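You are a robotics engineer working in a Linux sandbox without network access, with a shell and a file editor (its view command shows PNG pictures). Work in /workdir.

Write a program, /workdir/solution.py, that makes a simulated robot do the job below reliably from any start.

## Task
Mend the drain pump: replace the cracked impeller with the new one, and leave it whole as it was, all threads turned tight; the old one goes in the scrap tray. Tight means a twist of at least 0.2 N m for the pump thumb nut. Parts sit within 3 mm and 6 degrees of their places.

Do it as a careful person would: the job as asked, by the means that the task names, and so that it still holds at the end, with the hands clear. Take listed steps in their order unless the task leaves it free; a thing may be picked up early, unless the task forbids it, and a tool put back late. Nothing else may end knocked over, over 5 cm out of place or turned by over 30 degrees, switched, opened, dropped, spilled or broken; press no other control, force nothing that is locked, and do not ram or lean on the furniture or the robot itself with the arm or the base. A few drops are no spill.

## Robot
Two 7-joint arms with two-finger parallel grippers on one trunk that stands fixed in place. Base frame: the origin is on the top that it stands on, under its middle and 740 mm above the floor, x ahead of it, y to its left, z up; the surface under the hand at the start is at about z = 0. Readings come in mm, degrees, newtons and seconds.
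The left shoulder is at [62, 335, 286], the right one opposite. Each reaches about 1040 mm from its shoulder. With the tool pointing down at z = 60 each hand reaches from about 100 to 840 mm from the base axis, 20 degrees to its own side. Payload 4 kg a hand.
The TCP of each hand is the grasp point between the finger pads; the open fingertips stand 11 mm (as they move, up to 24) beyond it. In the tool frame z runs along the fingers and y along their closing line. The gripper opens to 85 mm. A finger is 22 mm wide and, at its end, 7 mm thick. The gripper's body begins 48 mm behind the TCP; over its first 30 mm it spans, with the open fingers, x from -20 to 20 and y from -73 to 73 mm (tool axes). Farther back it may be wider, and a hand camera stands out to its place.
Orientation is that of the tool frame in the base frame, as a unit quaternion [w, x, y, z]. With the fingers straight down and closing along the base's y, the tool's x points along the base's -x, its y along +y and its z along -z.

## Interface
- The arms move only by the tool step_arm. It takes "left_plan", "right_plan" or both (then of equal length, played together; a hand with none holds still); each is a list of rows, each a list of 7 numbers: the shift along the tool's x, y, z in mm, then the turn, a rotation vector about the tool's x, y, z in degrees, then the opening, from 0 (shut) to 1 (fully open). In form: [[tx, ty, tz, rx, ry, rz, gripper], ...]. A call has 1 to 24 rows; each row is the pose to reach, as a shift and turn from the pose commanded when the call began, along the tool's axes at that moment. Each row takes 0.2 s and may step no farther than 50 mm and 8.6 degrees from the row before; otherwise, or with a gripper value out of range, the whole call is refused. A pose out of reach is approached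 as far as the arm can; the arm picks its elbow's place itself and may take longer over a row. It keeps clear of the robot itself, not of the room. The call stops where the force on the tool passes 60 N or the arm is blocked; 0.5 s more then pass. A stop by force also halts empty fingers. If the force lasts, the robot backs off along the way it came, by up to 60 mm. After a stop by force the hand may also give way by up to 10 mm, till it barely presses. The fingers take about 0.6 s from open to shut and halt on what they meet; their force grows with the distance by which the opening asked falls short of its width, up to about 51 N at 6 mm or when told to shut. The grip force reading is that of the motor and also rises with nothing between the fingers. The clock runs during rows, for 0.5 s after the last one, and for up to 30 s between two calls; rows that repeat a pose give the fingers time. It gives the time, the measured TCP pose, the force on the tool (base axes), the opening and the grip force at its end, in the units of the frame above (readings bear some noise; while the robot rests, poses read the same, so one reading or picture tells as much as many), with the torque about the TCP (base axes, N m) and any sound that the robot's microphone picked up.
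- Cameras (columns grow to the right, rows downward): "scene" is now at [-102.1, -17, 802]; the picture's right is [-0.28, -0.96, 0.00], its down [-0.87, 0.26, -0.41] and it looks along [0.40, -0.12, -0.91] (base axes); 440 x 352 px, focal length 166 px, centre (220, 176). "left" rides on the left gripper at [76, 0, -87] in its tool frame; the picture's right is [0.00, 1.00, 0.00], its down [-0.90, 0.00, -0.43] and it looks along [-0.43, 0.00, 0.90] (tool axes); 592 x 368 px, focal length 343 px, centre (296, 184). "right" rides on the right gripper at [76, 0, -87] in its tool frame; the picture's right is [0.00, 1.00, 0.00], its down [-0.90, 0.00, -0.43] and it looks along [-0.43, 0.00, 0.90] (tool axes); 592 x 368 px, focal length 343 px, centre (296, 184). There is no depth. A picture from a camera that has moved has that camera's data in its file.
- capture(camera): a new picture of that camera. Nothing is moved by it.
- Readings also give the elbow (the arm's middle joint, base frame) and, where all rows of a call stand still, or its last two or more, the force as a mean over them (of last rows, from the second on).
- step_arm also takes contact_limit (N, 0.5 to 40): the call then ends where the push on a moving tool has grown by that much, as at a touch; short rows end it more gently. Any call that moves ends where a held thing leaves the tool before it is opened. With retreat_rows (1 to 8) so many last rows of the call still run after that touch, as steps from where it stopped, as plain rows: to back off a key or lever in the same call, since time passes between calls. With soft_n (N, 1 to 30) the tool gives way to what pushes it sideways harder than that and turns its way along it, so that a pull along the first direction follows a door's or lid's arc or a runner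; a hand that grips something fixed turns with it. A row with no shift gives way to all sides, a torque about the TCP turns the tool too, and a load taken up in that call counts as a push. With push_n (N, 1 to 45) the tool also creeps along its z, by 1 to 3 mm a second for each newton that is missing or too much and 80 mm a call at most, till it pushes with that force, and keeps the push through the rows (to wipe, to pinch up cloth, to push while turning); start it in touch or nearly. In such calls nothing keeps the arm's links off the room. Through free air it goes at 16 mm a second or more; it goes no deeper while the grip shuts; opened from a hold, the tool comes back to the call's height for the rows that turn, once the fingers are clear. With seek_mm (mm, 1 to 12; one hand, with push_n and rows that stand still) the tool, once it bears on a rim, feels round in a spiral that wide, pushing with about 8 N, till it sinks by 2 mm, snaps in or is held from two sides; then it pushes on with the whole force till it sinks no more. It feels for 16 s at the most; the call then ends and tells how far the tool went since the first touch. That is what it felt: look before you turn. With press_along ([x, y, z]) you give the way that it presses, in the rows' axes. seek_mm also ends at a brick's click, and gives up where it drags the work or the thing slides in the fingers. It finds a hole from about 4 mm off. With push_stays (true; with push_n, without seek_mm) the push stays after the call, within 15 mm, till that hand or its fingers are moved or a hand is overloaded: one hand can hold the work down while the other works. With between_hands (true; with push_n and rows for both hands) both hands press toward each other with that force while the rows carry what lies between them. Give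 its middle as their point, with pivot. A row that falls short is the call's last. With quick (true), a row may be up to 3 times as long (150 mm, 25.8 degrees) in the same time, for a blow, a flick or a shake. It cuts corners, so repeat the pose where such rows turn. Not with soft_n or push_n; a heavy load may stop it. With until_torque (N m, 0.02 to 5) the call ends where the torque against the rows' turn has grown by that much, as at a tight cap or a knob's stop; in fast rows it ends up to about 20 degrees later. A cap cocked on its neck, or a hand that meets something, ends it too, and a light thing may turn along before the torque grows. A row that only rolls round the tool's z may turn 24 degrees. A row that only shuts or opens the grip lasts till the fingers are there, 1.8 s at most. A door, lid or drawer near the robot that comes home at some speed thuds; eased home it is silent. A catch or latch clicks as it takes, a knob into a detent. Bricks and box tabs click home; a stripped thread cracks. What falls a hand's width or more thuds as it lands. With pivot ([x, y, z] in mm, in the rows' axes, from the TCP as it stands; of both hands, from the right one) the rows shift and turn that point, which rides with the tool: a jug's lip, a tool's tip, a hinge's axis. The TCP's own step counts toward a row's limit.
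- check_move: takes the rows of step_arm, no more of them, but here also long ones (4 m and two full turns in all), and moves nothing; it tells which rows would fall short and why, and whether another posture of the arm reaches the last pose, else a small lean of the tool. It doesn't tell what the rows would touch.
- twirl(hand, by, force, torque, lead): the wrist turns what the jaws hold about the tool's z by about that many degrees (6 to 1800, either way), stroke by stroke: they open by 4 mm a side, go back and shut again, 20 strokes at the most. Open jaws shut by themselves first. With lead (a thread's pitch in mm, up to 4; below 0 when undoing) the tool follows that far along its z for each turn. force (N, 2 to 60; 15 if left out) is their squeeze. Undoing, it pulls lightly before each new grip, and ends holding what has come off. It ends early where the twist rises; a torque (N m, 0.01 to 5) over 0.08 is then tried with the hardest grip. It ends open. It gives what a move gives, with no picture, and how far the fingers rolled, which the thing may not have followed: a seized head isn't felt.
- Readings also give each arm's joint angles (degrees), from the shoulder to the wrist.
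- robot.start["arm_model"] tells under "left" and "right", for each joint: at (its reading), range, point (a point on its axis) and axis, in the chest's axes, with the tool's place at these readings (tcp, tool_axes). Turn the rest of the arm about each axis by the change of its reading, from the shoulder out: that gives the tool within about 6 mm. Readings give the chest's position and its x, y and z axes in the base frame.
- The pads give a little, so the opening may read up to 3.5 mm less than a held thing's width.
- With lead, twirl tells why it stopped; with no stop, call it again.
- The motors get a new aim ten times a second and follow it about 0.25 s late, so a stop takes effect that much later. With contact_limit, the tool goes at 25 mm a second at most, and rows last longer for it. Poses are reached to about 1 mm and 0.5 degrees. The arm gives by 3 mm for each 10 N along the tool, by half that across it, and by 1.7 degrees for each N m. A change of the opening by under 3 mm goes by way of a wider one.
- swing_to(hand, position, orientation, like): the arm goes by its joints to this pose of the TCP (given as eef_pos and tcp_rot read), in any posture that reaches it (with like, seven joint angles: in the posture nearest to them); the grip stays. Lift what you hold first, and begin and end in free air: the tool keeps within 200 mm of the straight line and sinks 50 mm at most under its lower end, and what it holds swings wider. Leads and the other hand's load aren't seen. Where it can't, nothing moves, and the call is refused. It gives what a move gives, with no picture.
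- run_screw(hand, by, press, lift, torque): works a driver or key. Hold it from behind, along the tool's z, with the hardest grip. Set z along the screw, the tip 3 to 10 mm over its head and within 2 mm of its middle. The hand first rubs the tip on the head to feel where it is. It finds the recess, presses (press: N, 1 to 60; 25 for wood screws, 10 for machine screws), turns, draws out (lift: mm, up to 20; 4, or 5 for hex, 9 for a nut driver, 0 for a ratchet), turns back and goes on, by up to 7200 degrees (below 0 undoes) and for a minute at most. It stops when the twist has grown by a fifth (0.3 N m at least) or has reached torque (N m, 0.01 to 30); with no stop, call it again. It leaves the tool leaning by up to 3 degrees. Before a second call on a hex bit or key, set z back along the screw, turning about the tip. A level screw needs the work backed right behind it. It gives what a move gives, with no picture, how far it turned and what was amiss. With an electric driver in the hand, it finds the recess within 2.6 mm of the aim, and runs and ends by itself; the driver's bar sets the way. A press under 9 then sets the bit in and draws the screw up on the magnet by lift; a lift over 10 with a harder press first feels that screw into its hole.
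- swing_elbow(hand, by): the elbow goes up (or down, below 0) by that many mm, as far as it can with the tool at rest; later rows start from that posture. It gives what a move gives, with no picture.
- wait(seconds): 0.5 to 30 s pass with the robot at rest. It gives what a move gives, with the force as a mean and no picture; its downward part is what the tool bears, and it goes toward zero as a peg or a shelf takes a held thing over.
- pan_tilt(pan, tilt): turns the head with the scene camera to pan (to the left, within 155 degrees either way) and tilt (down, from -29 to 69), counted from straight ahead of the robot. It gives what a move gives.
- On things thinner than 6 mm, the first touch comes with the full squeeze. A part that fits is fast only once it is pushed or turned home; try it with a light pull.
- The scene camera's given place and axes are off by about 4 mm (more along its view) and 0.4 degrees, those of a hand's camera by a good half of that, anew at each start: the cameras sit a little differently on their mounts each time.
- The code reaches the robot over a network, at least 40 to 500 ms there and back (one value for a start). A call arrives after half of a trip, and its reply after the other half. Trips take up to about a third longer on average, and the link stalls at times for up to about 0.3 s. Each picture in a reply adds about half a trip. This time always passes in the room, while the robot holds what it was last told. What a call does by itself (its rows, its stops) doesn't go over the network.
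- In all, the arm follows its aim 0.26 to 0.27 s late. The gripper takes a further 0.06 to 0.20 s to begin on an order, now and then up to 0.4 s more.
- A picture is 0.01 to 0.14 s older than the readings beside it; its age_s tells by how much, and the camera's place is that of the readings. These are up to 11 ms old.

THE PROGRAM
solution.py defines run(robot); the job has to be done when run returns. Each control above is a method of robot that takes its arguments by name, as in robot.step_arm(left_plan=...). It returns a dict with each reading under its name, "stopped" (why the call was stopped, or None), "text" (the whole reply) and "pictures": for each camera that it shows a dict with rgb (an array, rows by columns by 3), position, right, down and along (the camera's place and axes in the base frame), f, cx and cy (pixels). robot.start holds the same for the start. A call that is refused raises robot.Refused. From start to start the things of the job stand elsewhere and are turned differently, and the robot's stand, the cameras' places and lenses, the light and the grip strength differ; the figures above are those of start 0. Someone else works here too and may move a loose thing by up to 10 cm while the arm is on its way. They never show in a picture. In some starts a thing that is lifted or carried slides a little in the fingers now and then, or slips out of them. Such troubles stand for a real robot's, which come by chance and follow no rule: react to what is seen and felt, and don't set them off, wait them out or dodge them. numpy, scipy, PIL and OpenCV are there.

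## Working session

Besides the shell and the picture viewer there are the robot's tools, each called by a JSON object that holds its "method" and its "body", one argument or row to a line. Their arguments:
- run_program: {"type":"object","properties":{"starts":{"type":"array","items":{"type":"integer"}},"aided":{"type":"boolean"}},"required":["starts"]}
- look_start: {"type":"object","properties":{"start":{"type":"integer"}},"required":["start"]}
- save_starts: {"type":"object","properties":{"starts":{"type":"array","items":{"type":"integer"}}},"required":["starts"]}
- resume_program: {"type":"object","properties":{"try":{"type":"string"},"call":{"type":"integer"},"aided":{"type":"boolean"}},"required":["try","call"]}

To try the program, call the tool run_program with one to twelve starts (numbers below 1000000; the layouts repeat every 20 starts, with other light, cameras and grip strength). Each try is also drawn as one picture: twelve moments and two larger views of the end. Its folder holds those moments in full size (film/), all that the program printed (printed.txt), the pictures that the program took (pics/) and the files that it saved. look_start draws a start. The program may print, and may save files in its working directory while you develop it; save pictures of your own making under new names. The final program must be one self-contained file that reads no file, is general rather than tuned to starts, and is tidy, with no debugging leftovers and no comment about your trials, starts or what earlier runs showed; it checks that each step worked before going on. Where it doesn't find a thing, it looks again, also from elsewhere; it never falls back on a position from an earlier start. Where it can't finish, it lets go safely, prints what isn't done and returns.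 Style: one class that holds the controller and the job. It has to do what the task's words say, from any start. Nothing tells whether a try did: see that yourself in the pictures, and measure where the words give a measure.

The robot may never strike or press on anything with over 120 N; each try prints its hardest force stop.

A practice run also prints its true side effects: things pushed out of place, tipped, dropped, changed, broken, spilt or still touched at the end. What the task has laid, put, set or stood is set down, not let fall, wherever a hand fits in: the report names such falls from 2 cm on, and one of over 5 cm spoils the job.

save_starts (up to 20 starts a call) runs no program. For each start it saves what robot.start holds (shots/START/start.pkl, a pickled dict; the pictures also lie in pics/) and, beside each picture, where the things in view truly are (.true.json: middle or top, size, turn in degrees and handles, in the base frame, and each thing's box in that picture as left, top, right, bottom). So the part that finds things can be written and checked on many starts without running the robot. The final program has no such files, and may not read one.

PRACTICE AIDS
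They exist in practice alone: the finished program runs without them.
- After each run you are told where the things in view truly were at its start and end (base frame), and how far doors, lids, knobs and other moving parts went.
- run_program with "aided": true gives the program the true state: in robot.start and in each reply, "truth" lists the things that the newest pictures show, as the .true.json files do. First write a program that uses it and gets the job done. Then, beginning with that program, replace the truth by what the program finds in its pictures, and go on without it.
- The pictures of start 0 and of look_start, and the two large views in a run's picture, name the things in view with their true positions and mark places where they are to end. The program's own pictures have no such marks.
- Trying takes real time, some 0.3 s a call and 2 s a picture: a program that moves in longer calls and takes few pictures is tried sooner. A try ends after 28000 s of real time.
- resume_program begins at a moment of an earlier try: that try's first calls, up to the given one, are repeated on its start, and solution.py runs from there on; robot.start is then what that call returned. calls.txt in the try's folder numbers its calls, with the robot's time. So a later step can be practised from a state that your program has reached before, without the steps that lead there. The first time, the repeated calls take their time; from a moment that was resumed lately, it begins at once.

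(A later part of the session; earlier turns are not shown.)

```bash
cd /workdir; cat src/vision.py
```

```text
"""Mends the drain pump: swaps the cracked impeller for the new one and closes the pump again.

Things are found by their colour and then measured by fitting the edges of their shapes to the
pictures of the hand cameras. Lengths are in mm, angles in degrees, poses are 4 x 4 matrices.
"""
import itertools
import math

import cv2
import numpy as np
from scipy.spatial.transform import Rotation


# Poses

def frame(position=(0, 0, 0), yaw=0.0, turn=None):
    """The pose at a position with a yaw or a rotation matrix."""
    pose = np.eye(4)
    pose[:3, :3] = Rotation.from_euler("z", yaw, degrees=True).as_matrix() if turn is None else turn
    pose[:3, 3] = position
    return pose


def twist(six):
    """The pose given by a shift and a rotation vector."""
    return frame(six[:3], turn=Rotation.from_rotvec(six[3:], degrees=True).as_matrix())


def untwist(pose):
    return np.concatenate([pose[:3, 3], Rotation.from_matrix(pose[:3, :3]).as_rotvec(degrees=True)])


def tool_down(position, yaw, tilt=0.0):
    """A tool that points down; a positive tilt swings it about its closing line, camera upward."""
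    return frame(position, yaw) @ twist([0, 0, 0, 0, 180 + tilt, 0])


def raised(pose, by):
    return frame((0, 0, by)) @ pose


def apply(pose, points):
    return np.asarray(points, float) @ pose[:3, :3].T + pose[:3, 3]


def yaw_of(pose):
    return math.degrees(math.atan2(-pose[0, 1], pose[1, 1]))


def lean_of(pose):
    return math.degrees(math.acos(np.clip(pose[2, 2], -1, 1)))


def apart(a, b):
    """The level distance between two poses."""
    return math.dist(a[:2, 3], b[:2, 3])


def wrap(angle):
    return (angle + 180) % 360 - 180


# Shapes, as lists of solids

def lathe(profile, bore=0.0, at=np.eye(4)):
    return {"at": at, "profile": np.array(profile, float), "bore": bore}


def block(low, high, at=np.eye(4)):
    return {"at": at, "low": np.array(low, float), "high": np.array(high, float)}


def outline(corners, at=np.eye(4)):
    return {"at": at, "corners": np.array(corners, float)}


def placed(shape, pose):
    return [dict(solid, at=pose @ solid["at"]) for solid in shape]


def inside(shape, points, grow=0.0):
    hit = np.zeros(points.shape[:-1], bool)
    for solid in shape:
        p = apply(np.linalg.inv(solid["at"]), points.reshape(-1, 3)).reshape(points.shape)
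        if "low" in solid:
            hit |= ((p > solid["low"] - grow) & (p < solid["high"] + grow)).all(-1)
        elif "profile" in solid:
            radii, heights = solid["profile"].T
            level = (p[..., 2] > heights[0] - grow) & (p[..., 2] < heights[-1] + grow)
            r, z = np.hypot(p[level, 0], p[level, 1]), p[level, 2]
            hollow = solid["bore"] - grow if solid["bore"] else 0
            hit[level] |= (r < np.interp(z, heights, radii) + grow) & (r >= hollow)
    return hit


def solid_edges(solid, eye, spacing):
    """Points on the edges and outlines of a solid, each with the edge's direction, in its own frame."""
    runs = []

    def line(a, b):
        a, b = np.array(a, float), np.array(b, float)
        count = int(math.dist(a, b) / spacing)
        if count >= 2:
            points = a + np.outer((np.arange(count) + 0.5) / count, b - a)
            runs.append(np.hstack([points, np.tile((b - a) / math.dist(a, b), (count, 1))]))

    def circle(r, z):
        a = np.linspace(0, 2 * np.pi, max(14, int(2 * np.pi * r / spacing)), endpoint=False)
        runs.append(np.stack([r * np.cos(a), r * np.sin(a), 0 * a + z, -np.sin(a), np.cos(a), 0 * a], 1))

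    if "corners" in solid:
        for a, b in zip(solid["corners"], np.roll(solid["corners"], 1, 0)):
            line(a, b)
    elif "low" in solid:
        for corner in np.ndindex(2, 2, 2):
            a = np.where(corner, solid["high"], solid["low"])
            for axis in np.eye(3, dtype=bool):
                line(a, np.where(axis, solid["high"], a))
    else:
        profile = solid["profile"]
        for r, z in profile:
            circle(r, z)
        if solid["bore"]:
            circle(solid["bore"], profile[0, 1])
            circle(solid["bore"], profile[-1, 1])
        away, bearing = math.hypot(eye[0], eye[1]), math.atan2(eye[1], eye[0])
        for (r, z), (r2, z2) in zip(profile, profile[1:]):
            if r == r2 and away > 1.5 * r:
                for a in bearing + np.array([-1, 1]) * math.acos(r / away):
                    line((r * math.cos(a), r * math.sin(a), z), (r * math.cos(a), r * math.sin(a), z2))
    return np.concatenate(runs)


def visible_edges(shape, view, spacing=2.0):
    """The edge points of a placed shape that nothing hides, their directions, and how many face the camera."""
    eye = view["pose"][:3, 3]

    def unhidden(solids, steps):
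        rays = (eye - points) / np.linalg.norm(eye - points, axis=1, keepdims=True)
        seen = ~inside(solids, points[:, None] + rays[:, None] * steps[:, None], -0.1).any(1)
        return points[seen], tangents[seen]

    edges = [solid_edges(solid, apply(np.linalg.inv(solid["at"]), eye), spacing) for solid in shape]
    points = np.concatenate([apply(solid["at"], e[:, :3]) for solid, e in zip(shape, edges)])
    tangents = np.concatenate([e[:, 3:] @ solid["at"][:3, :3].T for solid, e in zip(shape, edges)])
    for steps in (np.arange(0.6, 6, 0.8), np.arange(6, 90, 2.0)):
        points, tangents = unhidden(shape, steps)
    return *unhidden(view["cover"], np.arange(2, 330, 3.0)), len(points)


# Pictures

def make_view(picture, mount=np.eye(4), cover=(), bias=0.0):
    """A picture with its camera's pose, corrected by mount and bias; cover is what stands before the camera."""
    axes = Rotation.from_matrix(np.stack([picture[k] for k in ("right", "down", "along")], 1)).as_matrix()
    rgb = cv2.GaussianBlur(np.asarray(picture["rgb"], np.float32), (0, 0), 0.6)
    pose = frame(np.subtract(picture["position"], bias), turn=axes) @ mount
    return {"pose": pose, "f": picture["f"], "cover": list(cover),
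            "centre": np.array([picture["cx"], picture["cy"]]) - 0.5, "rgb": rgb, "tone": 16 * np.sqrt(rgb + 8)}


def pixels(view, points):
    p = apply(np.linalg.inv(view["pose"]), points.reshape(-1, 3)).reshape(points.shape)
    return view["centre"] + view["f"] * p[..., :2] / np.maximum(p[..., 2:], 1.0)


def sample(image, uv):
    uv = uv.astype(np.float32)
    return cv2.remap(image, uv[..., 0], uv[..., 1], cv2.INTER_LINEAR, borderMode=cv2.BORDER_REPLICATE)


def framed(view, uv):
    return ((uv > 3) & (uv < np.array(view["rgb"].shape[1::-1]) - 4)).all(-1)


CELL = 3.0
GRID = np.stack(np.meshgrid(np.arange(-60, 720, CELL), np.arange(-720, 720, CELL), indexing="ij"), -1)


def distances(pose):
    """How far each cell of the level grid is from a pose."""
    return np.linalg.norm(GRID - pose[:2, 3], axis=-1)


def colour_maps(view, height):
    """Where each colour shows on the level grid at the given height."""
    uv = pixels(view, np.dstack([GRID, np.full(GRID.shape[:2], height)]))
    red, green, blue = np.log(sample(view["rgb"], uv) + 6).transpose(2, 0, 1)
    a, b = red - green, green - blue
    wood = (a > 0.25) & (abs(a - b) < 0.4)
    hidden = np.zeros(view["rgb"].shape[:2], np.uint8)
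    for solid in view["cover"]:
        if "low" in solid:
            corners = apply(solid["at"], list(itertools.product(*zip(solid["low"], solid["high"]))))
            cv2.fillConvexPoly(hidden, cv2.convexHull(pixels(view, corners).astype(np.int32)), 1)
    seen = framed(view, uv) & (sample(hidden, uv) == 0)
    light, tint = (v - np.median(v[wood & seen] if (wood & seen).any() else v) for v in (green, b - a))
    grey = (abs(a) < 0.25) & (abs(b) < 0.32)
    maps = {"wood": wood, "grey": grey, "white": grey & (light > 0.5) & (a + b > -0.25), "red": a - b > 0.5, "blue": a + b < -0.45,
            "yellow": (b > 0.55) & (a < 0.3), "brown": (a > 0.25) & (tint > 0.1), "seen": seen}
    return {colour: mask & seen for colour, mask in maps.items()}


def disc(radius):
    return cv2.getStructuringElement(cv2.MORPH_ELLIPSE, (2 * round(radius / CELL) + 1,) * 2)


def patches(mask, radius, allowed, count=3):
    """The middles of the patches of a mask that best match a free-standing disc of that radius."""
    inner, outer = (cv2.filter2D(mask.astype(np.float32), -1, disc(r) / disc(r).sum()) for r in (radius, 2 * radius))
    merit = (inner - (4 * outer - inner) / 3) * allowed
    for _ in range(count):
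        peak = np.unravel_index(merit.argmax(), merit.shape)
        if merit[peak] < 0.2:
            return
        yield GRID[peak]
        merit[distances(frame((*GRID[peak], 0))) < 2 * radius] = 0


def edge_maps(view, slack):
    """For eight directions, how clear an edge across it lies within slack pixels of each pixel."""
    dx, dy = (cv2.Sobel(view["tone"], -1, *d) / 8 for d in ((1, 0), (0, 1)))
    slopes = np.stack([np.linalg.norm(dx * math.cos(a) + dy * math.sin(a), axis=2) for a in np.arange(8) * np.pi / 8])
    steepest = slopes.max(0) + 1e-3
    maps = np.clip((steepest - 3) / 14, 0, 1) * (slopes / steepest) ** 8
    near = np.ones((2 * slack - 1,) * 2)
    return np.stack([cv2.GaussianBlur(cv2.dilate(m, near), (0, 0), 0.5 * slack) for m in maps])


def scan(shape, view, poses, shifts, slack, count=3):
    """Of the given poses under the given shifts, those few whose edges best meet the picture's."""
    maps, found = edge_maps(view, slack), []
    for pose in poses:
        points, tangents, facing = visible_edges(placed(shape, pose), view, 3.5)
        if len(points) < 12:
            continue
        along = pixels(view, points + tangents) - pixels(view, points)
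        across = np.round(np.arctan2(along[:, 0], -along[:, 1]) * 8 / np.pi).astype(int) % 8
        uv = np.round(pixels(view, points + shifts[:, None])).astype(int)
        shown = framed(view, uv)
        merit = (maps[across, uv[..., 1] * shown, uv[..., 0] * shown] * shown).sum(1) / max(len(points), 0.6 * facing)
        found.append((merit.max(), frame(shifts[merit.argmax()]) @ pose))
    return [pose for _, pose in sorted(found, key=lambda item: -item[0])[:count]]


def edge_offsets(view, uv, normal, reach):
    """How far along its normal each point is from an edge in the picture, and how clear that edge is."""
    offsets = np.arange(-reach - 1, reach + 1.01, 0.5)
    probe = uv[:, None] + normal[:, None] * offsets[:, None]
    along = (normal[:, ::-1] * [1, -1])[:, None]
    profile = sum(sample(view["tone"], probe + k * along) for k in (-1, 0, 1)) / 3
    slope = np.linalg.norm(profile[:, 2:] - profile[:, :-2], axis=2) / math.sqrt(3)
    left, mid, right, offsets = slope[:, :-2], slope[:, 1:-1], slope[:, 2:], offsets[2:-2]
    merit = np.where((mid >= left) & (mid > right), np.sqrt(mid) * np.exp(-(offsets / reach) ** 2), 0)
    peak = np.arange(len(uv)), merit.argmax(1)
    bend = np.minimum(left[peak] - 2 * mid[peak] + right[peak], -1e-6)
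    offset = offsets[peak[1]] + 0.25 * np.clip((left[peak] - right[peak]) / bend, -1, 1)
    return offset, np.clip((mid[peak] - 2) / 8, 0, 1) * (merit[peak] > 0) * framed(view, uv)


def refine(shape, pose, views, play, pivot=None, mount_play=(0,) * 6, reaches=(5, 4, 3, 2, 2)):
    """Fits a shape's edges to the views by least squares.

    The pose may give by about play along and about the axes of pivot, and the camera on its mount by
    mount_play. Gives the share of edges that were met, the pose and the change of the mount.
    """
    pivot = frame(pose[:3, 3]) if pivot is None else pivot
    spread = np.concatenate([play, mount_play])
    free, x = np.flatnonzero(spread), np.zeros(12)

    def motion(values):
        return pivot @ twist(values[:6]) @ np.linalg.inv(pivot)

    def project(values, view, points):
        return pixels(dict(view, pose=view["pose"] @ twist(values[6:])), apply(motion(values), points))

    edges = [visible_edges(placed(shape, pose), view) for view in views]
    if min(len(points) for points, _, _ in edges) < 20:
        return 0.0, pose, np.eye(4)
    for reach in reaches:
        rows, misses, met = [np.diag(1 / spread[free])], [-x[free] / spread[free]], []
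        for view, (points, tangents, facing) in zip(views, edges):
            uv = project(x, view, points)
            normal = (project(x, view, points + 0.2 * tangents) - uv)[:, ::-1] * [1, -1]
            normal /= np.linalg.norm(normal, axis=1, keepdims=True) + 1e-9
            offset, clarity = edge_offsets(view, uv, normal, reach)
            weight = np.sqrt(clarity / (1 + (4 * offset / reach) ** 2))
            slopes = [((project(x + step, view, points) - uv) * normal).sum(1) * 1e3 for step in np.eye(12)[free] / 1e3]
            rows.append(np.stack(slopes, 1) * weight[:, None])
            misses.append(offset * weight)
            met.append((clarity * np.exp(-offset ** 2)).sum() / max(framed(view, uv).sum(), 0.55 * facing))
        x[free] += np.linalg.lstsq(np.vstack(rows), np.concatenate(misses), rcond=None)[0]
    return min(met), motion(x) @ pose, twist(x[6:])


def best(fits):
    """Of pairs of a share of met edges and a pose, the one with the greatest share."""
    return max(fits, key=lambda fit: fit[0], default=(0.0, None))


# The things of the job, each with its origin in the middle of its foot

def square(half, height):
    return outline([(half, half, height), (-half, half, height), (-half, -half, height), (half, -half, height)])


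STUDS = (-48, 48)
MOTOR = [block((-59.7, -45, 0), (59.7, 45, 5.5)), block((-59.3, -39.5, 53.7), (59.3, 31.4, 58)),
         lathe([(7.4, 58), (7.4, 60)]), lathe([(3, 60), (3, 75.4)]),
         outline([(-5.1, -34.2, 58), (-19.4, -29.9, 58), (-19.4, -38.8, 58)]),
         *(lathe([(3, 58), (3, 80), (1.85, 84)], at=frame((x, 0, 0))) for x in STUDS)]
COVER = [lathe([(27.6, 0), (27.6, 23.8), (24.5, 26.8)]),
         lathe([(13, 26.8), (13, 45), (13.9, 45.01), (13, 48.8)], 9.8),
         lathe([(9.1, 15), (9.1, 57.8)], 6.3, twist([8, 0, 12.8, 90, 0, 0])),
         block((24, -6.8, 0), (42, 6.8, 8.9)), block((-42, -6.8, 0), (-24, 6.8, 8.9)),
         *(lathe([(9, 0), (9, 14)], 3.9, frame((x, 0, 0))) for x in STUDS)]
NUT = [lathe([(7.9, 0), (5.9, 4.4), (5.9, 14.8), (12.9, 14.81), (12.9, 24)], 3.1)]
IMPELLER = [lathe([(20, 0), (20, 3.1)]), lathe([(7, 3.1), (7, 18)], 3.3),
            *(block((6.5, -1.25, 3.1), (20, 1.25, 15.4), frame(yaw=a)) for a in range(0, 360, 90))]
TRAY = [square(64.5, 12)]
```

```bash
cd /workdir; sed -n 1,480p src/job.py
```

```text
# colour, radius, level: the patch that it makes in a picture and the height of that patch
# period: the turn after which it looks the same; room: the radius that it and the hand round it need
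# grip, yaws: where the TCP holds it; width, opening: the gap of the fingers on it and round it
# seat: its place on the pump; entry: how far it slides down to that place
A_NUT = {"shape": NUT, "colour": "yellow", "radius": 13, "level": 20, "period": 30, "room": 40, "top": 24,
         "grip": 32.5, "yaws": range(0, 360, 30), "width": 25.6, "opening": 40, "entry": 6}
AN_IMPELLER = {"shape": IMPELLER, "radius": 20, "level": 10, "period": 90, "room": 45, "top": 18,
               "grip": 29.5, "yaws": range(45, 360, 90), "width": 24.7, "opening": 36, "entry": 15.4,
               "seat": frame((0, 0, 60))}
THINGS = {
    "pump": {"shape": MOTOR, "colour": "grey", "radius": 52, "level": 45, "period": 360, "room": 110},
    "scrap tray": {"shape": TRAY, "colour": "red", "radius": 68, "level": 8, "period": 90, "room": 90},
    "cover": {"shape": COVER, "colour": "grey", "radius": 32, "level": 22, "period": 360, "room": 70, "top": 49,
              "grip": 54, "yaws": (90, 270), "width": 26.5, "opening": 44, "entry": 26, "seat": frame((0, 0, 58))},
    "cracked impeller": dict(AN_IMPELLER, colour="brown"),
    "new impeller": dict(AN_IMPELLER, colour="white"),
    "first nut": dict(A_NUT, seat=frame((STUDS[0], 0, 72))),
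    "second nut": dict(A_NUT, seat=frame((STUDS[1], 0, 72))),
}
NUTS = ("first nut", "second nut")
PITCH = 1.0
THREAD = 6.0
TURNING_HEIGHT = 111.0
TRAY_FLOOR = 4.0
CLEAR_HEIGHT = 130.0
TIGHT, PROOF = 0.36, 0.28

# Shares of a shape's edges that a picture has to show
SURE, LIKELY, FAINT = 0.52, 0.36, 0.22


# The robot

SIDES = {"left": 1, "right": -1}
UPPER_ARM, FOREARM, HAND = 421.0, 314.0, 310.0
NEAREST, FARTHEST = 285.0, 715.0
FULL_GAP = 85.0
ACROSS, ALONG = 0, 2
MOUNT_PLAY = (2.5, 2.5, 3, 0.3, 0.3, 0.3)


def fingertip(gap):
    return float(np.interp(gap, (25, 38, 47, 64, 85), (24, 22.8, 21.4, 18, 11)))


def fingers(gap):
    """The fingers and their links in the tool frame."""
    tip = fingertip(gap)
    finger = [block((-11.5, gap / 2, tip - 40), (11.5, gap / 2 + 8, tip + 0.5)),
              block((-20, gap / 2 + 2, -60), (20, gap / 2 + 32, tip - 36))]
    return finger + placed(finger, frame(yaw=180))


def hand_points(gap):
    """Points all over the hand, its camera and its wrist, in the tool frame."""
    rest = [block((-20, -60, -80), (20, 60, -48)), block((40, -45, -125), (100, 45, -72)),
            block((-45, -45, -310), (45, 45, -100))]
    return np.concatenate([apply(b["at"], list(itertools.product(*np.linspace(b["low"], b["high"], 4).T)))
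                           for b in fingers(gap) + rest])


class PumpRepair:
    """The controller and the job. One hand works at a time, while the other waits high up."""

    def __init__(self, robot):
        self.robot = robot
        self.readings = dict(robot.start)
        chest = frame(robot.start["chest position"], turn=np.transpose(robot.start["chest axes"]))
        self.shoulder = {hand: apply(chest, robot.start["arm_model"][hand]["point"][1]) for hand in SIDES}
        self.opening = dict.fromkeys(SIDES, FULL_GAP)
        self.hand = "left"
        self.parked = set()
        self.mounts = {}
        self.free = self.bench = None
        self.loose = {}
        self.fitted = {name: THINGS[name]["seat"] for name in ("cracked impeller", "cover", *NUTS)}
        self.held = self.hold = None

    # Moving

    @property
    def tool(self):
        w, x, y, z = self.readings[self.hand + "_tcp_rot"]
        return frame(self.readings[self.hand + "_eef_pos"], turn=Rotation.from_quat([x, y, z, w]).as_matrix())

    @property
    def gap(self):
        return self.readings[self.hand + "_finger_gap"]

    def call(self, control, **arguments):
        """Gives one order to the robot and tells why it stopped, if it did."""
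        reply = control(**arguments)
        self.readings.update(reply)
        if self.held and self.gap < 0.5 * THINGS[self.held]["width"]:
            name = self.let_go_of_held()
            raise RuntimeError(f"the {name} slipped out of the fingers")
        return reply["stopped"]

    def play(self, rows, **guard):
        plan = [[*map(float, row), self.opening[self.hand] / FULL_GAP] for row in rows]
        return self.call(self.robot.step_arm, **{self.hand + "_plan": plan}, **guard)

    def grip(self, opening):
        self.opening[self.hand] = min(opening, FULL_GAP)
        self.play([np.zeros(6)])

    def wrist(self, hand, pose):
        return apply(pose, (0, 0, -HAND)) - self.shoulder[hand]

    def bearing(self, hand, pose):
        x, y, _ = self.wrist(hand, pose)
        return math.degrees(math.atan2(y, x))

    def roll(self, hand, pose):
        """The last joint's turn from the middle of its range, where the camera faces the shoulder."""
        return wrap(yaw_of(pose) - self.bearing(hand, pose) - 180)

    def facing(self, position, roll=0.0, tilt=0.0):
        """The working hand's pose at a position with the given roll."""
        return tool_down(position, self.bearing(self.hand, tool_down(position, 0)) + 180 + roll, tilt)

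    def strain(self, hand, pose):
        """How awkward a pose is for an arm: infinite where it, or the room just over it, is out of reach."""
        spans = [np.linalg.norm(self.wrist(hand, raised(pose, by))) for by in (0, 30)]
        roll, lean = abs(self.roll(hand, pose)), 180 - lean_of(pose)
        if min(spans) < NEAREST or max(spans) > FARTHEST or roll > min(150, spans[0] - 230):
            return math.inf
        return (roll / 120) ** 2 + ((spans[0] - 520) / 200) ** 4 + lean / 4

    def within_reach(self, pose):
        """The pose, shifted toward or away from the shoulder as far as the working arm needs it."""
        x, y, z = self.wrist(self.hand, pose)
        level = math.hypot(x, y)
        limits = (math.sqrt(max(span ** 2 - z ** 2, 150 ** 2)) for span in (NEAREST, FARTHEST))
        return frame(np.array([x, y, 0]) * (np.clip(level, *limits) / level - 1)) @ pose

    def move(self, goal, step=40.0, **guard):
        """Goes straight to a pose, turning the way that the last joint allows; tells if it was stopped."""
        hand, start = self.hand, self.tool
        swing = self.roll(hand, goal) - self.roll(hand, start)
        swing += wrap(self.bearing(hand, goal) - self.bearing(hand, start))
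        tilt = untwist(np.linalg.inv(frame(yaw=swing) @ start) @ goal) * [0, 0, 0, 1, 1, 1]
        shift = goal[:3, 3] - start[:3, 3]
        count = math.ceil(max(np.linalg.norm(shift) / step, (abs(swing) + np.linalg.norm(tilt)) / 7.5, 1))
        path = [frame(start[:3, 3] + share * shift, share * swing) @ frame(turn=start[:3, :3]) @ twist(share * tilt)
                for share in np.arange(1, count + 1) / count]
        for first in range(0, count, 22):
            leg, here = path[first:first + 22], np.linalg.inv(self.tool)
            stopped = self.play([untwist(here @ pose) for pose in leg], **guard)
            if stopped and guard:
                return True
            if stopped or math.dist(self.tool[:3, 3], leg[-1][:3, 3]) > 8:
                raise RuntimeError(f"the {hand} hand did not get where it was sent ({stopped})")
        return False

    def settle(self, goal):
        """Takes out what is left of the error of a move."""
        for _ in range(3):
            error = untwist(np.linalg.inv(goal) @ self.tool)
            if math.hypot(*error[:2]) < 0.35 and abs(error[2]) < 0.8 and np.linalg.norm(error[3:]) < 0.7:
                return
            self.move(goal)

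    def lower(self, goal, step=1.5, force=5.0):
        """Feels its way down to a pose and tells how far above it the tool came to rest."""
        self.move(goal, step, contact_limit=force)
        return self.tool[2, 3] - goal[2, 3]

    def clear_height(self):
        """The height of the TCP at which the fingers and what they hold pass over everything."""
        return CLEAR_HEIGHT + max(24, self.hold[2, 3] if self.held else 0)

    def rise(self):
        """Goes straight up out of what is round the fingers, and on to the clear height."""
        rest = self.clear_height() - self.tool[2, 3]
        if rest > 2:
            top = raised(self.tool, rest)
            if rest > 30 and apart(top, self.within_reach(top)) > 1:
                self.move(raised(self.tool, 30), 15)
            self.move(self.within_reach(top), 25)

    def travel(self, goal):
        """Goes to a pose in free air by way of the clear height, and comes down to it with care."""
        over = self.within_reach(raised(goal, max(0, self.clear_height() - goal[2, 3])))
        goal = self.within_reach(goal)
        if self.hand in self.parked:
            self.swing(self.within_reach(raised(over, max(0, 260 - over[2, 3]))))
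            self.parked.discard(self.hand)
        step = untwist(np.linalg.inv(self.tool) @ goal)
        if apart(self.tool, goal) > 12 or np.linalg.norm(step[3:]) > 15 or self.tool[2, 3] > over[2, 3] + 30:
            self.rise()
            self.move(over)
            self.lift_elbow()
        if goal[2, 3] < min(self.tool[2, 3], self.clear_height()) - 3:
            if self.lower(goal, 5, 8) > 4:
                raise RuntimeError("something is in the way of the hand")
        elif math.dist(self.tool[:3, 3], goal[:3, 3]) > 3:
            self.move(goal)

    def lift_elbow(self):
        """Brings an elbow that has swung out to the side, toward the walls, back up."""
        x, y, _ = self.wrist(self.hand, self.tool)
        elbow = self.readings[self.hand + "_elbow"] - self.shoulder[self.hand]
        if abs(x * elbow[1] - y * elbow[0]) / math.hypot(x, y) > 150:
            self.call(self.robot.swing_elbow, hand=self.hand, by=150)

    def swing(self, goal):
        """Swings the working arm to a pose high over the table, with its elbow on top."""
        wrist, side = self.wrist(self.hand, goal), SIDES[self.hand]
        span = np.linalg.norm(wrist)
        shoulder = math.acos(wrist[2] / span) - math.acos((UPPER_ARM ** 2 + span ** 2 - FOREARM ** 2) / (2 * UPPER_ARM * span))
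        elbow = math.acos((span ** 2 - UPPER_ARM ** 2 - FOREARM ** 2) / (2 * UPPER_ARM * FOREARM))
        shoulder, elbow = math.degrees(shoulder), math.degrees(elbow)
        like = [-side * self.bearing(self.hand, goal), shoulder, 0.0, elbow, 0.0, lean_of(goal) - shoulder - elbow,
                -side * self.roll(self.hand, goal)]
        turn = np.roll(Rotation.from_matrix(goal[:3, :3]).as_quat(), 1)
        if self.call(self.robot.swing_to, hand=self.hand, position=goal[:3, 3].tolist(), orientation=turn.tolist(), like=like):
            raise RuntimeError(f"the {self.hand} arm was stopped in its swing")

    def park(self, hand):
        """Raises an arm out of the way of the other one and of the scene camera."""
        if hand not in self.parked:
            self.hand = hand
            self.rise()
            if self.tool[2, 3] < 370:
                self.move(self.within_reach(raised(self.tool, min(370 - self.tool[2, 3], 110))))
            self.swing(self.facing(self.shoulder[hand] + (265, -115 * SIDES[hand], 440), tilt=45))
            self.parked.add(hand)

    def use(self, hand):
        """Makes a hand the working one, with its camera ready to measure."""
        for other in SIDES.keys() - {hand}:
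            self.park(other)
        self.hand = hand
        if hand not in self.mounts:
            self.calibrate()

    def best_hand(self, position):
        return min(SIDES, key=lambda hand: abs(np.linalg.norm(self.wrist(hand, tool_down(position, 0))) - 520))

    # Seeing

    def where(self, name):
        if name in self.fitted:
            return self.loose["pump"] @ self.fitted[name]
        return self.tool @ self.hold if name == self.held else self.loose[name]

    def solids(self, names):
        return [solid for name in names for solid in placed(THINGS[name]["shape"], self.where(name))]

    def look(self):
        picture = self.robot.capture(camera=self.hand)["pictures"][self.hand]
        mount, bias = self.mounts.get(self.hand, (np.eye(4), 0.0))
        return make_view(picture, mount, placed(fingers(self.gap), self.tool), bias)

    def pump_shape(self):
        """The motor with what can be seen of the parts that are on it now."""
        shown = [name for name in self.fitted if "impeller" not in name or "cover" not in self.fitted]
        return MOTOR + [solid for name in shown for solid in placed(THINGS[name]["shape"], self.fitted[name])]

    def candidates(self, name, mask):
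        """Places on the bench where a mask has a patch of a thing's size, other than the place of its twin."""
        thing, allowed = THINGS[name], self.bench.copy()
        for other, pose in self.loose.items():
            if other != name and THINGS[other]["shape"] is thing["shape"]:
                allowed &= distances(pose) > thing["radius"]
        return [frame((x, y, 0)) for x, y in patches(mask, thing["radius"], allowed)]

    def spot(self, name, view):
        """Measures a loose thing in a view, where it was or wherever its colour shows; tells if it was there."""
        thing, last = THINGS[name], self.loose.get(name)
        shape = self.pump_shape() if name == "pump" else thing["shape"]
        view = dict(view, cover=view["cover"] + self.solids([self.held] if self.held else []))
        mask, floor = colour_maps(view, thing["level"])[thing["colour"]], colour_maps(view, TRAY_FLOOR)
        play = (5, 5, 0, 0, 0, 0 if shape is NUT else 5)
        mount_play = (0,) * 6 if self.hand in self.mounts else MOUNT_PLAY
        all_yaws = (0,) if shape is NUT else range(0, thing["period"], 6)

        def fits_round(middle, yaws, reach):
            ring = floor["seen"] & (abs(distances(middle) - thing["radius"] - 7) < 5)
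            in_a_tray = "grip" in thing and (floor["red"] | floor["blue"])[ring].sum() > floor["wood"][ring].sum()
            middle = raised(middle, TRAY_FLOOR * in_a_tray - middle[2, 3])
            pitch = 2.5 * math.dist(view["pose"][:3, 3], middle[:3, 3]) / view["f"]
            steps = np.arange(-reach, reach + pitch, pitch)
            shifts = np.array(list(itertools.product(steps, steps, [0])))
            for guess in scan(shape, view, [middle @ frame(yaw=yaw) for yaw in yaws], shifts, 2):
                met, pose, _ = refine(shape, guess, [view], play, mount_play=mount_play)
                yield met * min(1, 0.5 + 1.5 * mask[distances(pose) < thing["radius"]].mean()), pose

        fits = [(0.0, last)]
        if last is not None:
            fits += fits_round(last, (-4, 0, 4) if thing["period"] == 360 else all_yaws, 7 if name == "pump" else 12)
        for middle in self.candidates(name, mask):
            met, pose = best(fits)
            if name == "pump" and (met > SURE or met > LIKELY and last is not None and apart(pose, last) < 3):
                break
            if met > SURE and apart(pose, middle) < 0.3 * thing["radius"]:
                break
            fits += fits_round(middle, all_yaws, 6 + 0.45 * thing["radius"])
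        met, pose = best(fits)
        if met >= LIKELY:
            self.loose[name] = pose
        return met >= LIKELY

    def find(self, name):
        """Looks for a loose thing from over its last place, from both sides of it, and then all over the table."""
        near = [(self.loose[name][:2, 3], roll) for roll in (0, 80, -80)] if name in self.loose else []
        for (x, y), roll in near + [((270, y), 0) for y in (0, 280, -280)]:
            if not self.held and self.gap < FULL_GAP - 5:
                self.rise()
                self.grip(FULL_GAP)
            self.travel(self.facing((x, y, 280), roll, 15))
            if self.spot(name, self.look()):
                return
        raise RuntimeError(f"the {name} is nowhere to be seen")

    def sight(self, name, view=None):
        """Brings what is known of a thing's place up to date; tells whether it was seen from where the hand is."""
        name = "pump" if name in self.fitted else name
        if self.spot(name, view or self.look()):
            return True
        self.find(name)
        return False

    def calibrate(self):
        """Finds the errors of the working hand's camera from views of the pump from all sides.

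        The mount is the error that turns with the hand; the bias, against the tool's readings, does not.
        """
        self.find("pump")
        views, arms = [], []
        for roll, height, aside in ((-90, 215, 45), (-90, 160, -10), (0, 185, -35), (90, 160, 10), (90, 215, -45)):
            before = self.loose["pump"]
            self.travel(self.facing(before[:3, 3] + (0, 0, height), roll) @ frame((0, aside, 0)))
            view = self.look()
            if not self.spot("pump", view) or apart(before, self.loose["pump"]) > 12:
                raise RuntimeError("the pump is not where it was just seen")
            views.append(view)
            arms.extend(view["pose"][:3, 3] - self.tool[:3, 3])
        met, pose, mount = refine(self.pump_shape(), self.loose["pump"], views, (9, 9, 0, 0, 0, 9),
                                  mount_play=MOUNT_PLAY, reaches=(12, 10, 8, 6, 5, 4, 3, 2, 2))
        if met < LIKELY:
            raise RuntimeError("the views of the pump do not agree")
        slopes = np.vstack([np.hstack([view["pose"][:3, :3], np.eye(3, 2)]) for view in views])
        bias = np.append(np.linalg.lstsq(slopes, arms, rcond=None)[0][3:], 0)
        self.loose["pump"], self.mounts[self.hand] = frame(-bias) @ pose, (mount, bias)

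    def measure_fitted(self, name, view):
        """How a part sits on the pump, in the pump's frame, or None where it does not show there."""
        thing, expected = THINGS[name], self.where(name)
        view = dict(view, cover=view["cover"] + self.solids(["pump", *self.fitted.keys() - {name}]))
        yaws = range(-45, 45, 6) if thing["shape"] is IMPELLER else (0,)
        shifts = np.outer(np.arange(-8, 12.0), (0, 0, 1))
        fits = [refine(thing["shape"], guess, [view], (0.1, 0.1, 5, 0, 0, 5 if len(yaws) > 1 else 0))[:2]
                for guess in scan(thing["shape"], view, [expected @ frame(yaw=yaw) for yaw in yaws], shifts, 2)]
        met, pose = best(fits)
        return np.linalg.inv(self.loose["pump"]) @ pose if met >= FAINT else None

    def measure_hold(self, view, axis, reach):
        """Measures where the held part is along one axis of the tool; a single view does not tell two apart."""
        shape, tool = THINGS[self.held]["shape"], self.tool
        play = np.array([0, 0.5, 0, 0, 0, 0 if shape is NUT else 2]) + 3 * np.eye(6)[axis]
        shifts = np.outer(np.arange(-reach, reach + 0.1, 0.5), tool[:3, axis])
        met, pose = best([refine(shape, guess, [view], play, tool)[:2]
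                          for guess in scan(shape, view, [tool @ self.hold], shifts, 1)])
        if met >= FAINT:
            self.hold = np.linalg.inv(tool) @ pose

    def survey(self):
        """Clears the view, maps the bare table and finds the pump, the scrap tray and the new impeller."""
        for hand in sorted(SIDES, key=lambda h: -SIDES[h] * self.readings[h + "_eef_pos"][1]):
            self.park(hand)
        self.call(self.robot.pan_tilt, pan=0, tilt=66)
        view = make_view(self.robot.capture(camera="scene")["pictures"]["scene"])
        wood = cv2.medianBlur(colour_maps(view, 0)["wood"].astype(np.uint8), 3)
        self.free = cv2.distanceTransform(wood, cv2.DIST_L2, 5) * CELL
        self.bench = (cv2.morphologyEx(wood, cv2.MORPH_CLOSE, disc(100)) > 0) & (GRID[..., 0] > 70)
        for name in ("pump", "scrap tray", "new impeller"):
            mask = colour_maps(view, THINGS[name]["level"])[THINGS[name]["colour"]]
            for pose in self.loose.values():
                mask &= distances(pose) > 75
            for pose in self.candidates(name, mask)[:1]:
                self.loose[name] = pose
        self.use(self.best_hand(self.loose["pump"][:3, 3]) if "pump" in self.loose else "right")
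        for name in ("scrap tray", "new impeller"):
            if name not in self.loose:
                self.find(name)

    # Handling

    def let_go_of_held(self):
        name, self.loose[self.held] = self.held, frame((*self.where(self.held)[:2, 3], 0), yaw_of(self.where(self.held)))
        self.held = self.hold = None
        return name

    def clashes(self, pose, name):
        """Whether the hand at a pose, open for a part, would meet the table, the robot or another thing."""
        points = apply(pose, hand_points(THINGS[name]["opening"]))
        others = self.solids({*self.loose, *self.fitted} - {name})
        others += [lathe([(60, 0), (60, 300)], at=frame((x, y, 0))) for x, y, _ in (np.zeros(3), *self.shoulder.values())]
        return points[:, 2].min() < 1 or inside(others, points, 0.5).any()

    def plan(self, name, goals):
        """The hand and its grip, in the part's frame, that take the part to one of the goals with the least strain."""
        thing, options = THINGS[name], []
        for hand, yaw, tilt in itertools.product(SIDES, thing["yaws"], (0, 10, -10, 20, -20, 30, -30)):
            between_tips = (0, 0, thing["grip"] - 19 + 11 * abs(math.sin(math.radians(tilt))))
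            grip = tool_down(between_tips, yaw, tilt) @ frame((0, 0, -19))
            cost = self.strain(hand, self.where(name) @ grip) + (hand != self.hand) * 1.5
            if cost < math.inf:
                options.append((cost + min((self.strain(hand, goal @ grip) for goal in goals), default=0), hand, grip))
        for cost, hand, grip in sorted(options, key=lambda option: option[0]):
            if cost < math.inf and not self.clashes(self.where(name) @ grip, name):
                return hand, grip
        return None

    def come_over(self, name, choose):
        """Brings a hand just over a part, looking on the way; choose gives the hand and its pose on the part."""
        thing = THINGS[name]
        lift = 70
        for _ in range(6):
            hand, aim = choose()
            self.use(hand)
            self.travel(raised(aim, lift))
            if abs(self.gap - thing["opening"]) > 2:
                self.grip(thing["opening"])
            view = self.look()
            seen = self.sight(name, view)
            if seen and name in self.fitted and thing["shape"] is IMPELLER:
                self.check_fitted(name, view)
            hand, fresh = choose()
            change = untwist(np.linalg.inv(aim) @ fresh)
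            if seen and lift < 70 and hand == self.hand and np.abs(change).max() < 6:
                self.settle(self.within_reach(raised(fresh, lift - 4)))
                return fresh
            lift = thing["top"] + 24 - thing["grip"] + 12 if seen else 70
        raise RuntimeError(f"the {name} does not keep still")

    def close_on(self, name, opening=0):
        self.grip(opening)
        if abs(self.gap - THINGS[name]["width"]) > 2.5:
            raise RuntimeError(f"the fingers closed to {self.gap} mm instead of holding the {name}")

    def take_up(self, name, aim):
        """Notes how the closed fingers hold a part, and lifts it; an impeller's blades centre it on the aim."""
        centred = THINGS[name]["shape"] is IMPELLER
        self.held, self.hold = name, np.linalg.inv(aim if centred else self.tool) @ self.where(name)
        self.fitted.pop(name, None)
        self.loose.pop(name, None)
        self.measure_hold(self.look(), ALONG if centred else ACROSS, 3)
        self.move(raised(self.tool, 30), 6)

    def pick(self, name, goals):
        def choose():
            choice = self.plan(name, goals)
            if not choice:
                raise RuntimeError(f"no hand can take the {name} where it is")
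            return choice[0], self.where(name) @ choice[1]

        aim = self.come_over(name, choose)
        if self.lower(aim, 3) > 6:
            raise RuntimeError(f"the fingers met something on their way down round the {name}")
        self.close_on(name)
        self.take_up(name, aim)

    def put(self, base, goals, entry):
        """Sets the held part down at one of the goals, given in the frame of a base thing or of the table."""
        name = self.held

        def aim():
            poses = [(self.loose[base] if base else np.eye(4)) @ goal @ np.linalg.inv(self.hold) for goal in goals]
            pose = min(poses, key=lambda p: self.strain(self.hand, p))
            if self.strain(self.hand, pose) == math.inf:
                raise RuntimeError(f"the hand cannot reach the place for the {name}")
            return pose

        def line_up(lift):
            for _ in range(4):
                before = aim()
```

```bash
cd /workdir; sed -n 480,700p src/job.py; cat dev/debug.py
```

```text
                before = aim()
                self.travel(raised(before, lift))
                view = self.look()
                self.measure_hold(view, ALONG, 12)
                if (not base or self.sight(base, view)) and apart(before, aim()) < (15 if lift > entry + 20 else 3):
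                    return aim()
            raise RuntimeError(f"the {name} does not line up with its place")

        if base:
            line_up(max(entry + 45, self.clear_height() - aim()[2, 3]))
        for ahead, aside in ((0, 0), (0, 0), (0.9, 0), (-0.9, 0), (0, 0.8), (0, -0.8)) if base == "pump" else ((0, 0),):
            goal = line_up(entry + 8) @ frame((ahead, aside, 0))
            self.settle(raised(goal, entry + 4))
            short = self.lower(raised(goal, -4)) - 4
            if short < 3:
                break
            self.move(raised(self.tool, entry + 8 - short), 4)
        else:
            raise RuntimeError(f"the {name} does not go down into its place")
        pose = raised(self.where(name), -short)
        self.held = self.hold = None
        if base == "pump":
            self.fitted[name] = min(goals, key=lambda g: np.abs(self.loose["pump"] @ g - pose).sum())
        else:
            self.loose[name] = frame(pose[:3, 3], yaw_of(pose))
        self.grip(THINGS[name]["opening"])
        self.move(self.within_reach(raised(self.tool, 35)), 8)

    def free_place(self, name, hands):
        """Poses for a part at the best bare spot of the table that the given hands reach."""
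        room = THINGS[name]["room"]
        cost = distances(self.loose["pump"]) + 10 * np.maximum(room + 10 - self.free, 0)
        cost += 1e4 * ~self.bench
        for pillar in (np.zeros(3), *self.shoulder.values()):
            cost += 10 * np.maximum(150 + room - distances(frame(pillar)), 0)
        for other, pose in self.loose.items():
            if other != name:
                cost += 20 * np.maximum(room + THINGS[other]["room"] - distances(pose), 0)
        for hand in hands:
            cost += 10 * np.maximum(abs(distances(frame(self.shoulder[hand])) - 510) - 150, 0)
        x, y = GRID[np.unravel_index(cost.argmin(), cost.shape)]
        return [frame((x, y, 0), yaw) for yaw in range(0, 360, 30)]

    def set_aside(self, hands=()):
        """Stands the held part on the table; a spot that turns out to be taken is struck from the map."""
        goals = self.free_place(self.held, {self.hand, *hands})
        try:
            self.put(None, goals, 0)
        except RuntimeError:
            self.free = np.minimum(self.free, np.maximum(distances(goals[0]) - 30, 0))
            raise

    def carry(self, name, base, goals, entry):
        """Takes a part to a base thing, by way of the table where no hand reaches both places well."""
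        def placed_goals():
            return [self.loose[base] @ goal for goal in goals]

        if not self.plan(name, placed_goals()):
            self.pick(name, [])
            self.set_aside(SIDES)
        self.pick(name, placed_goals())
        self.put(base, goals, entry)

    def check_fitted(self, name, view=None):
        """Checks by eye that a part is on the pump at the height that it should have."""
        view = view or self.look()
        pose = self.measure_fitted(name, view) if self.spot("pump", view) else None
        if pose is None or abs(pose[2, 3] - self.fitted[name][2, 3]) > 2:
            raise RuntimeError(f"the {name} is not seen in its place on the pump")
        self.fitted[name] = frame(self.fitted[name][:3, 3], yaw_of(pose))

    def fit(self, name):
        """Puts a part on the pump; a nut comes to rest on top of its thread."""
        thing = THINGS[name]
        if name not in self.fitted:
            seat = raised(thing["seat"], THREAD if name in NUTS else 0)
            self.carry(name, "pump", [seat @ frame(yaw=a) for a in range(0, 360, thing["period"])], thing["entry"])
        self.check_fitted(name)

    # Turning the nuts

    def on_nut(self, name, roll):
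        return self.facing((*self.where(name)[:2, 3], TURNING_HEIGHT), roll)

    def come_to_nut(self, name, roll):
        hand = self.best_hand(self.loose["pump"][:3, 3])
        self.use(hand)
        aim = self.come_over(name, lambda: (hand, self.on_nut(name, roll)))
        self.grip(THINGS[name]["width"] + 6)
        if self.lower(aim, 3) > 3:
            raise RuntimeError(f"the fingers met something on their way down round the {name}")
        self.settle(aim)

    def turn(self, by, per_row, **guard):
        """Rolls the hand as a nut goes on its thread, clockwise from above; tells if it was stopped."""
        shares = np.linspace(0, 1, math.ceil(abs(by) / per_row) + 1)[1:]
        return self.play(np.outer(shares, (0, 0, PITCH * by / 360, 0, 0, by)), **guard)

    def new_grip(self, name, roll, look):
        """Opens the fingers round a nut, rolls back and centres on it again."""
        self.grip(THINGS[name]["width"] + 6)
        if self.turn(self.roll(self.hand, self.tool) - roll, 24):
            raise RuntimeError("the hand was stopped as it rolled back")
        if look:
            before = self.where(name)
            if not self.spot("pump", self.look()) or apart(before, self.where(name)) > 5:
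                raise RuntimeError("the pump has shifted under the hand")
        self.settle(self.on_nut(name, roll))

    def advance(self, name, by):
        """Keeps count of how high a nut is on its thread."""
        seat = THINGS[name]["seat"]
        self.fitted[name] = raised(seat, np.clip(self.fitted[name][2, 3] - seat[2, 3] - PITCH * by / 360, 0, THREAD))

    def unscrew(self, name):
        """Turns a nut off its stud and ends with it in the fingers."""
        self.come_to_nut(name, -90)
        self.close_on(name)
        self.turn(-36, 4, push_n=10)
        for count in range(24):
            self.new_grip(name, -90, count % 3 == 0)
            self.close_on(name, THINGS[name]["width"] - 3.5)
            at_the_top = self.fitted[name][2, 3] - THINGS[name]["seat"][2, 3] >= THREAD
            if self.turn(-180, 15):
                raise RuntimeError(f"the hand was stopped as it undid the {name}")
            self.advance(name, -180)
            if at_the_top:
                self.close_on(name)
                before = self.tool
                if not self.move(raised(before, THREAD + 2), 1, contact_limit=2.5):
                    self.fitted[name] = raised(self.fitted[name], self.tool[2, 3] - before[2, 3])
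                    return self.take_up(name, self.tool)
        raise RuntimeError(f"the {name} does not come off its thread")

    def tighten(self, name, torque):
        """Turns a nut on slowly, pressing the pump to the table; tells whether the twist reached the torque."""
        self.new_grip(name, 40, True)
        self.close_on(name)
        self.play(np.zeros((3, 6)), push_n=12)
        return bool(self.turn(60, 2.5, push_n=12, until_torque=torque))

    def screw_on(self, name):
        """Runs a nut down its thread and turns it tight."""
        self.come_to_nut(name, 90)
        for count in range(24):
            self.close_on(name, THINGS[name]["width"] - 3.5)
            met = self.turn(180, 15, until_torque=0.1)
            self.advance(name, 90 - self.roll(self.hand, self.tool))
            if met and [self.tighten(name, torque) for torque in (TIGHT, PROOF)][-1]:
                self.advance(name, 360 * THREAD / PITCH)
                self.grip(THINGS[name]["width"] + 6)
                self.move(raised(self.tool, 35), 8)
                return self.check_fitted(name)
            self.new_grip(name, 90, count % 3 == 2)
        raise RuntimeError(f"the {name} does not get tight")

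    # The job

    def take_off(self, name):
        """Takes a nut or the cover off the pump and stands it on the table."""
        if name in self.fitted:
            if name in NUTS:
                self.unscrew(name)
            else:
                self.pick(name, [])
            self.set_aside()

    def scrap(self, name):
        """Lays a part in the middle of the scrap tray and checks that it is there."""
        goals = [frame((0, 0, TRAY_FLOOR), yaw) for yaw in range(0, 360, 30)]
        if name in self.fitted or apart(self.loose[name], self.loose["scrap tray"]) > 40:
            self.carry(name, "scrap tray", goals, 12)
        self.sight(name)
        if apart(self.loose[name], self.loose["scrap tray"]) > 40:
            raise RuntimeError(f"the {name} is not in the scrap tray")

    def fasten(self, name):
        self.fit(name)
        self.screw_on(name)

    def free_the_hand(self):
        """Sets down what the hand carries, or opens it a little, and takes it up clear of the work."""
        if self.held:
            self.set_aside()
        elif self.hand not in self.parked:
            self.grip(max(self.gap + 6, 32))
            self.rise()

    def attempt(self, step, *arguments):
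        """Tries a step a few times, each time with a free hand; tells whether it worked."""
        for count in range(5):
            try:
                if count:
                    self.free_the_hand()
                step(*arguments)
                return True
            except (RuntimeError, self.robot.Refused) as trouble:
                print(f"Trouble: {trouble}")
        return False

    def run(self):
        steps = [("find the pump, the scrap tray and the new impeller", self.survey),
                 *((f"take the {name} off", self.take_off, name) for name in (*NUTS, "cover")),
                 ("lay the cracked impeller in the scrap tray", self.scrap, "cracked impeller"),
                 *((f"fit the {name}", self.fit, name) for name in ("new impeller", "cover")),
                 *((f"screw the {name} on tight", self.fasten, name) for name in NUTS)]
        while steps and self.attempt(*steps[0][1:]):
            steps.pop(0)
        if steps:
            self.attempt(self.free_the_hand)
        self.attempt(self.park, self.hand)
        print("Not done: " + "; ".join(step[0] for step in steps) if steps else "The pump is mended.")


def run(robot):
    PumpRepair(robot).run()


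# ---- development logging
import time as _time, traceback as _tb, pickle as _pk
np.set_printoptions(precision=2, suppress=True, linewidth=220)
_S = dict(job=None, truth={}, n=0, depth=0, fits=[], pic=None)
_NAMES = {'pump': 'drain pump motor', 'cover': 'pump cover', 'first nut': 'pump thumb nut', 'second nut': 'pump thumb nut'}
_LOG = open('log.txt', 'w')
def _log(*a):
    j = _S['job']; print('%6.1f' % j.readings['t'], '  ' * _S['depth'], *a, flush=True, file=_LOG)
def _note(rep):
    t = rep.get('truth') if isinstance(rep, dict) else None
    if t:
        new = {}
        for x in (t['things'] if isinstance(t, dict) else t): new.setdefault(x['name'], []).append(x)
        _S['truth'].update(new)
def _true(name, pose=None):
    l = _S['truth'].get(_NAMES.get(name, name))
    if not l: return ''
    t = l[0] if pose is None else min(l, key=lambda t: math.dist(t['centre'][:2], pose[:2, 3]))
    return 'TRUE %s z%s yaw %s tilt %s' % (t['centre'][:2], t['foot_top_z'][0], t['yaw'], t['tilt'])
def _ps(p): return '(%.1f %.1f %.1f y%.1f l%.1f)' % (*p[:3, 3], yaw_of(p), min(lean_of(p), 180 - lean_of(p)))
class _Robot:
    def __init__(s, r): s.r = r; s.start = r.start; s.Refused = r.Refused; s.calls = 0
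    def __getattr__(s, k):
        f = getattr(s.r, k)
        def g(**kw):
            rep = f(**kw); _note(rep); s.calls += 1
            if k == 'capture': _S['n'] += 1
            else:
                j = _S['job']; h = j.hand
                x = [l for l in rep['text'].split('\n') if l.strip() and not l.startswith(('left', 'right', 'chest', 'head', 't:', 'truth'))]
                if k != 'step_arm' or x or _VERBOSE:
                    _log('#%d' % s.calls, k, {a: b for a, b in kw.items() if 'plan' not in a and a not in ('position', 'orientation', 'like')}, rep[h + '_eef_pos'], 'F', rep[h + '_contact_force'], 'T', rep[h + '_ft_torque'][2], 'gap', rep[h + '_finger_gap'], 'q', [round(a) for a in rep[h + '_joint angles']], 'elb', [round(a) for a in rep[h + '_elbow']], str(x)[:150] if x else '')
            return rep
        return g
_refine = refine
def refine(shape, pose, views, *a, **k):
    r = _refine(shape, pose, views, *a, **k); _S['fits'].append((r, shape, views[-1])); return r
def _overlay(tag):
    if not _S['fits']: return 'no fit'
    (met, pose, mount), shape, view = max(_S['fits'], key=lambda f: f[0][0])
    view = dict(view, pose=view['pose'] @ mount)
    im = cv2.resize((255 * (np.clip(view['rgb'][:, :, ::-1], 0, 255) / 255) ** 0.8).astype(np.uint8), None, fx=2, fy=2)
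    for q in pixels(view, visible_edges(placed(shape, pose), view)[0]): cv2.circle(im, tuple(int(v) for v in np.round(q * 2 + 0.5)), 1, (0, 0, 255), -1)
    cv2.putText(im, '%d %s %.2f' % (_S['n'], tag, met), (8, 30), 0, 1, (0, 255, 0), 2)
    cv2.imwrite('fit_%03d_%s.jpg' % (_S['n'], tag.replace(' ', '_')), im)
    out = 'met %.2f of %d %s' % (met, len(_S['fits']), np.array(sorted((f[0][0] for f in _S['fits']), reverse=True)[1:5]))
    _S['fits'].clear(); return out
def _wrap(name, after=None, enter=False):
    f = getattr(PumpRepair, name, None)
    if f is None: return
    def g(self, *a, **k):
        if enter:
            _log('>', name, *[x for x in a if isinstance(x, (str, int, float))], self.hand, '#%d' % self.robot.calls); _S['depth'] += 1
        else: _S['fits'].clear()
        t0 = _time.process_time()
        try: r = f(self, *a, **k)
        except (RuntimeError, self.robot.Refused): raise
        finally:
            if enter: _S['depth'] -= 1
        if after: after(self, a, r, _time.process_time() - t0)
        return r
    setattr(PumpRepair, name, g)
_wrap('spot', lambda s, a, r, dt: _log('pic', _S['n'], 'spot', a[0], r, _overlay('spot ' + a[0]), _ps(s.loose[a[0]]) if a[0] in s.loose else None, _true(a[0], s.loose.get(a[0])), '%.1fs' % dt))
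_wrap('measure_hold', lambda s, a, r, dt: _log('pic', _S['n'], 'hold', a[1], s.held, _overlay('hold ' + s.held), s.hold[:3, 3], _ps(s.where(s.held)), _true(s.held, s.where(s.held)), '%.1fs' % dt))
_wrap('measure_fitted', lambda s, a, r, dt: _log('pic', _S['n'], 'fitted', a[0], _overlay('fitted ' + a[0]), None if r is None else _ps(r), _true(a[0], s.where(a[0]))))
_wrap('calibrate', lambda s, a, r, dt: _log('mount', untwist(s.mounts[s.hand][0]), 'bias', s.mounts[s.hand][1], 'met %.2f' % _S['fits'][-1][0][0], _ps(s.loose['pump']), _true('pump')), True)
_wrap('lower', lambda s, a, r, dt: _log('lower short %.1f' % r, _ps(s.tool)) if abs(r) > 1 else None)
def _rel(s, name):
    l = _S['truth'].get('pump thumb nut'); m = _S['truth'].get('drain pump motor')
    if l and m:
        t = min(l, key=lambda t: math.dist(t['centre'][:2], s.where(name)[:2, 3])); return 'nut rel %d z %s motor %s %s' % ((t['yaw'] - m[0]['yaw']) % 360, t['centre'][2], m[0]['centre'], m[0]['yaw'])
_wrap('tighten', lambda s, a, r, dt: _log('tighten', a, r, 'turned %.1f' % (40 - s.roll(s.hand, s.tool)), _ps(s.tool), _rel(s, a[0])))
_wrap('advance', lambda s, a, r, dt: _log('advance %.0f' % a[1], 'z %.1f' % s.fitted[a[0]][2, 3], _ps(s.tool), 'gf', s.readings[s.hand + '_grasp_force'], 'elb', [round(x) for x in s.readings[s.hand + '_elbow']], _rel(s, a[0])))
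_wrap('free_place', lambda s, a, r, dt: _log('free place', a[0], r[0][:2, 3]))
for _n in ('survey', 'find', 'take_off', 'scrap', 'fit', 'fasten', 'pick', 'put', 'free_the_hand', 'stand_up'): _wrap(_n, None, True)
def _dump(j):
    _pk.dump({k: v for k, v in j.__dict__.items() if k not in ('robot',) and k != 'readings'}, open('state_%04d.pkl' % j.robot.calls, 'wb'))
_attempt = PumpRepair.attempt
def _att(self, step, *a):
    _dump(self); _log('STEP', a, '#%d' % self.robot.calls); return _attempt(self, step, *a)
PumpRepair.attempt = _att
_print = print
def print(*a, **k):
    if 'file' not in k: _log('!!!!', *a); a = ('%.0f s #%d' % (_S['job'].readings['t'], _S['job'].robot.calls),) + a
    _print(*a, **k)
def run(robot):
    j = _S['job'] = PumpRepair(_Robot(robot)); _note(robot.start)
    t0 = _time.time()
    try: _main(j)
    except Exception: _tb.print_exc(file=__import__('sys').stdout)
    print('END real %.0f s, cpu %.0f s, pics %d calls %d' % (_time.time() - t0, _time.process_time(), _S['n'], j.robot.calls))
```

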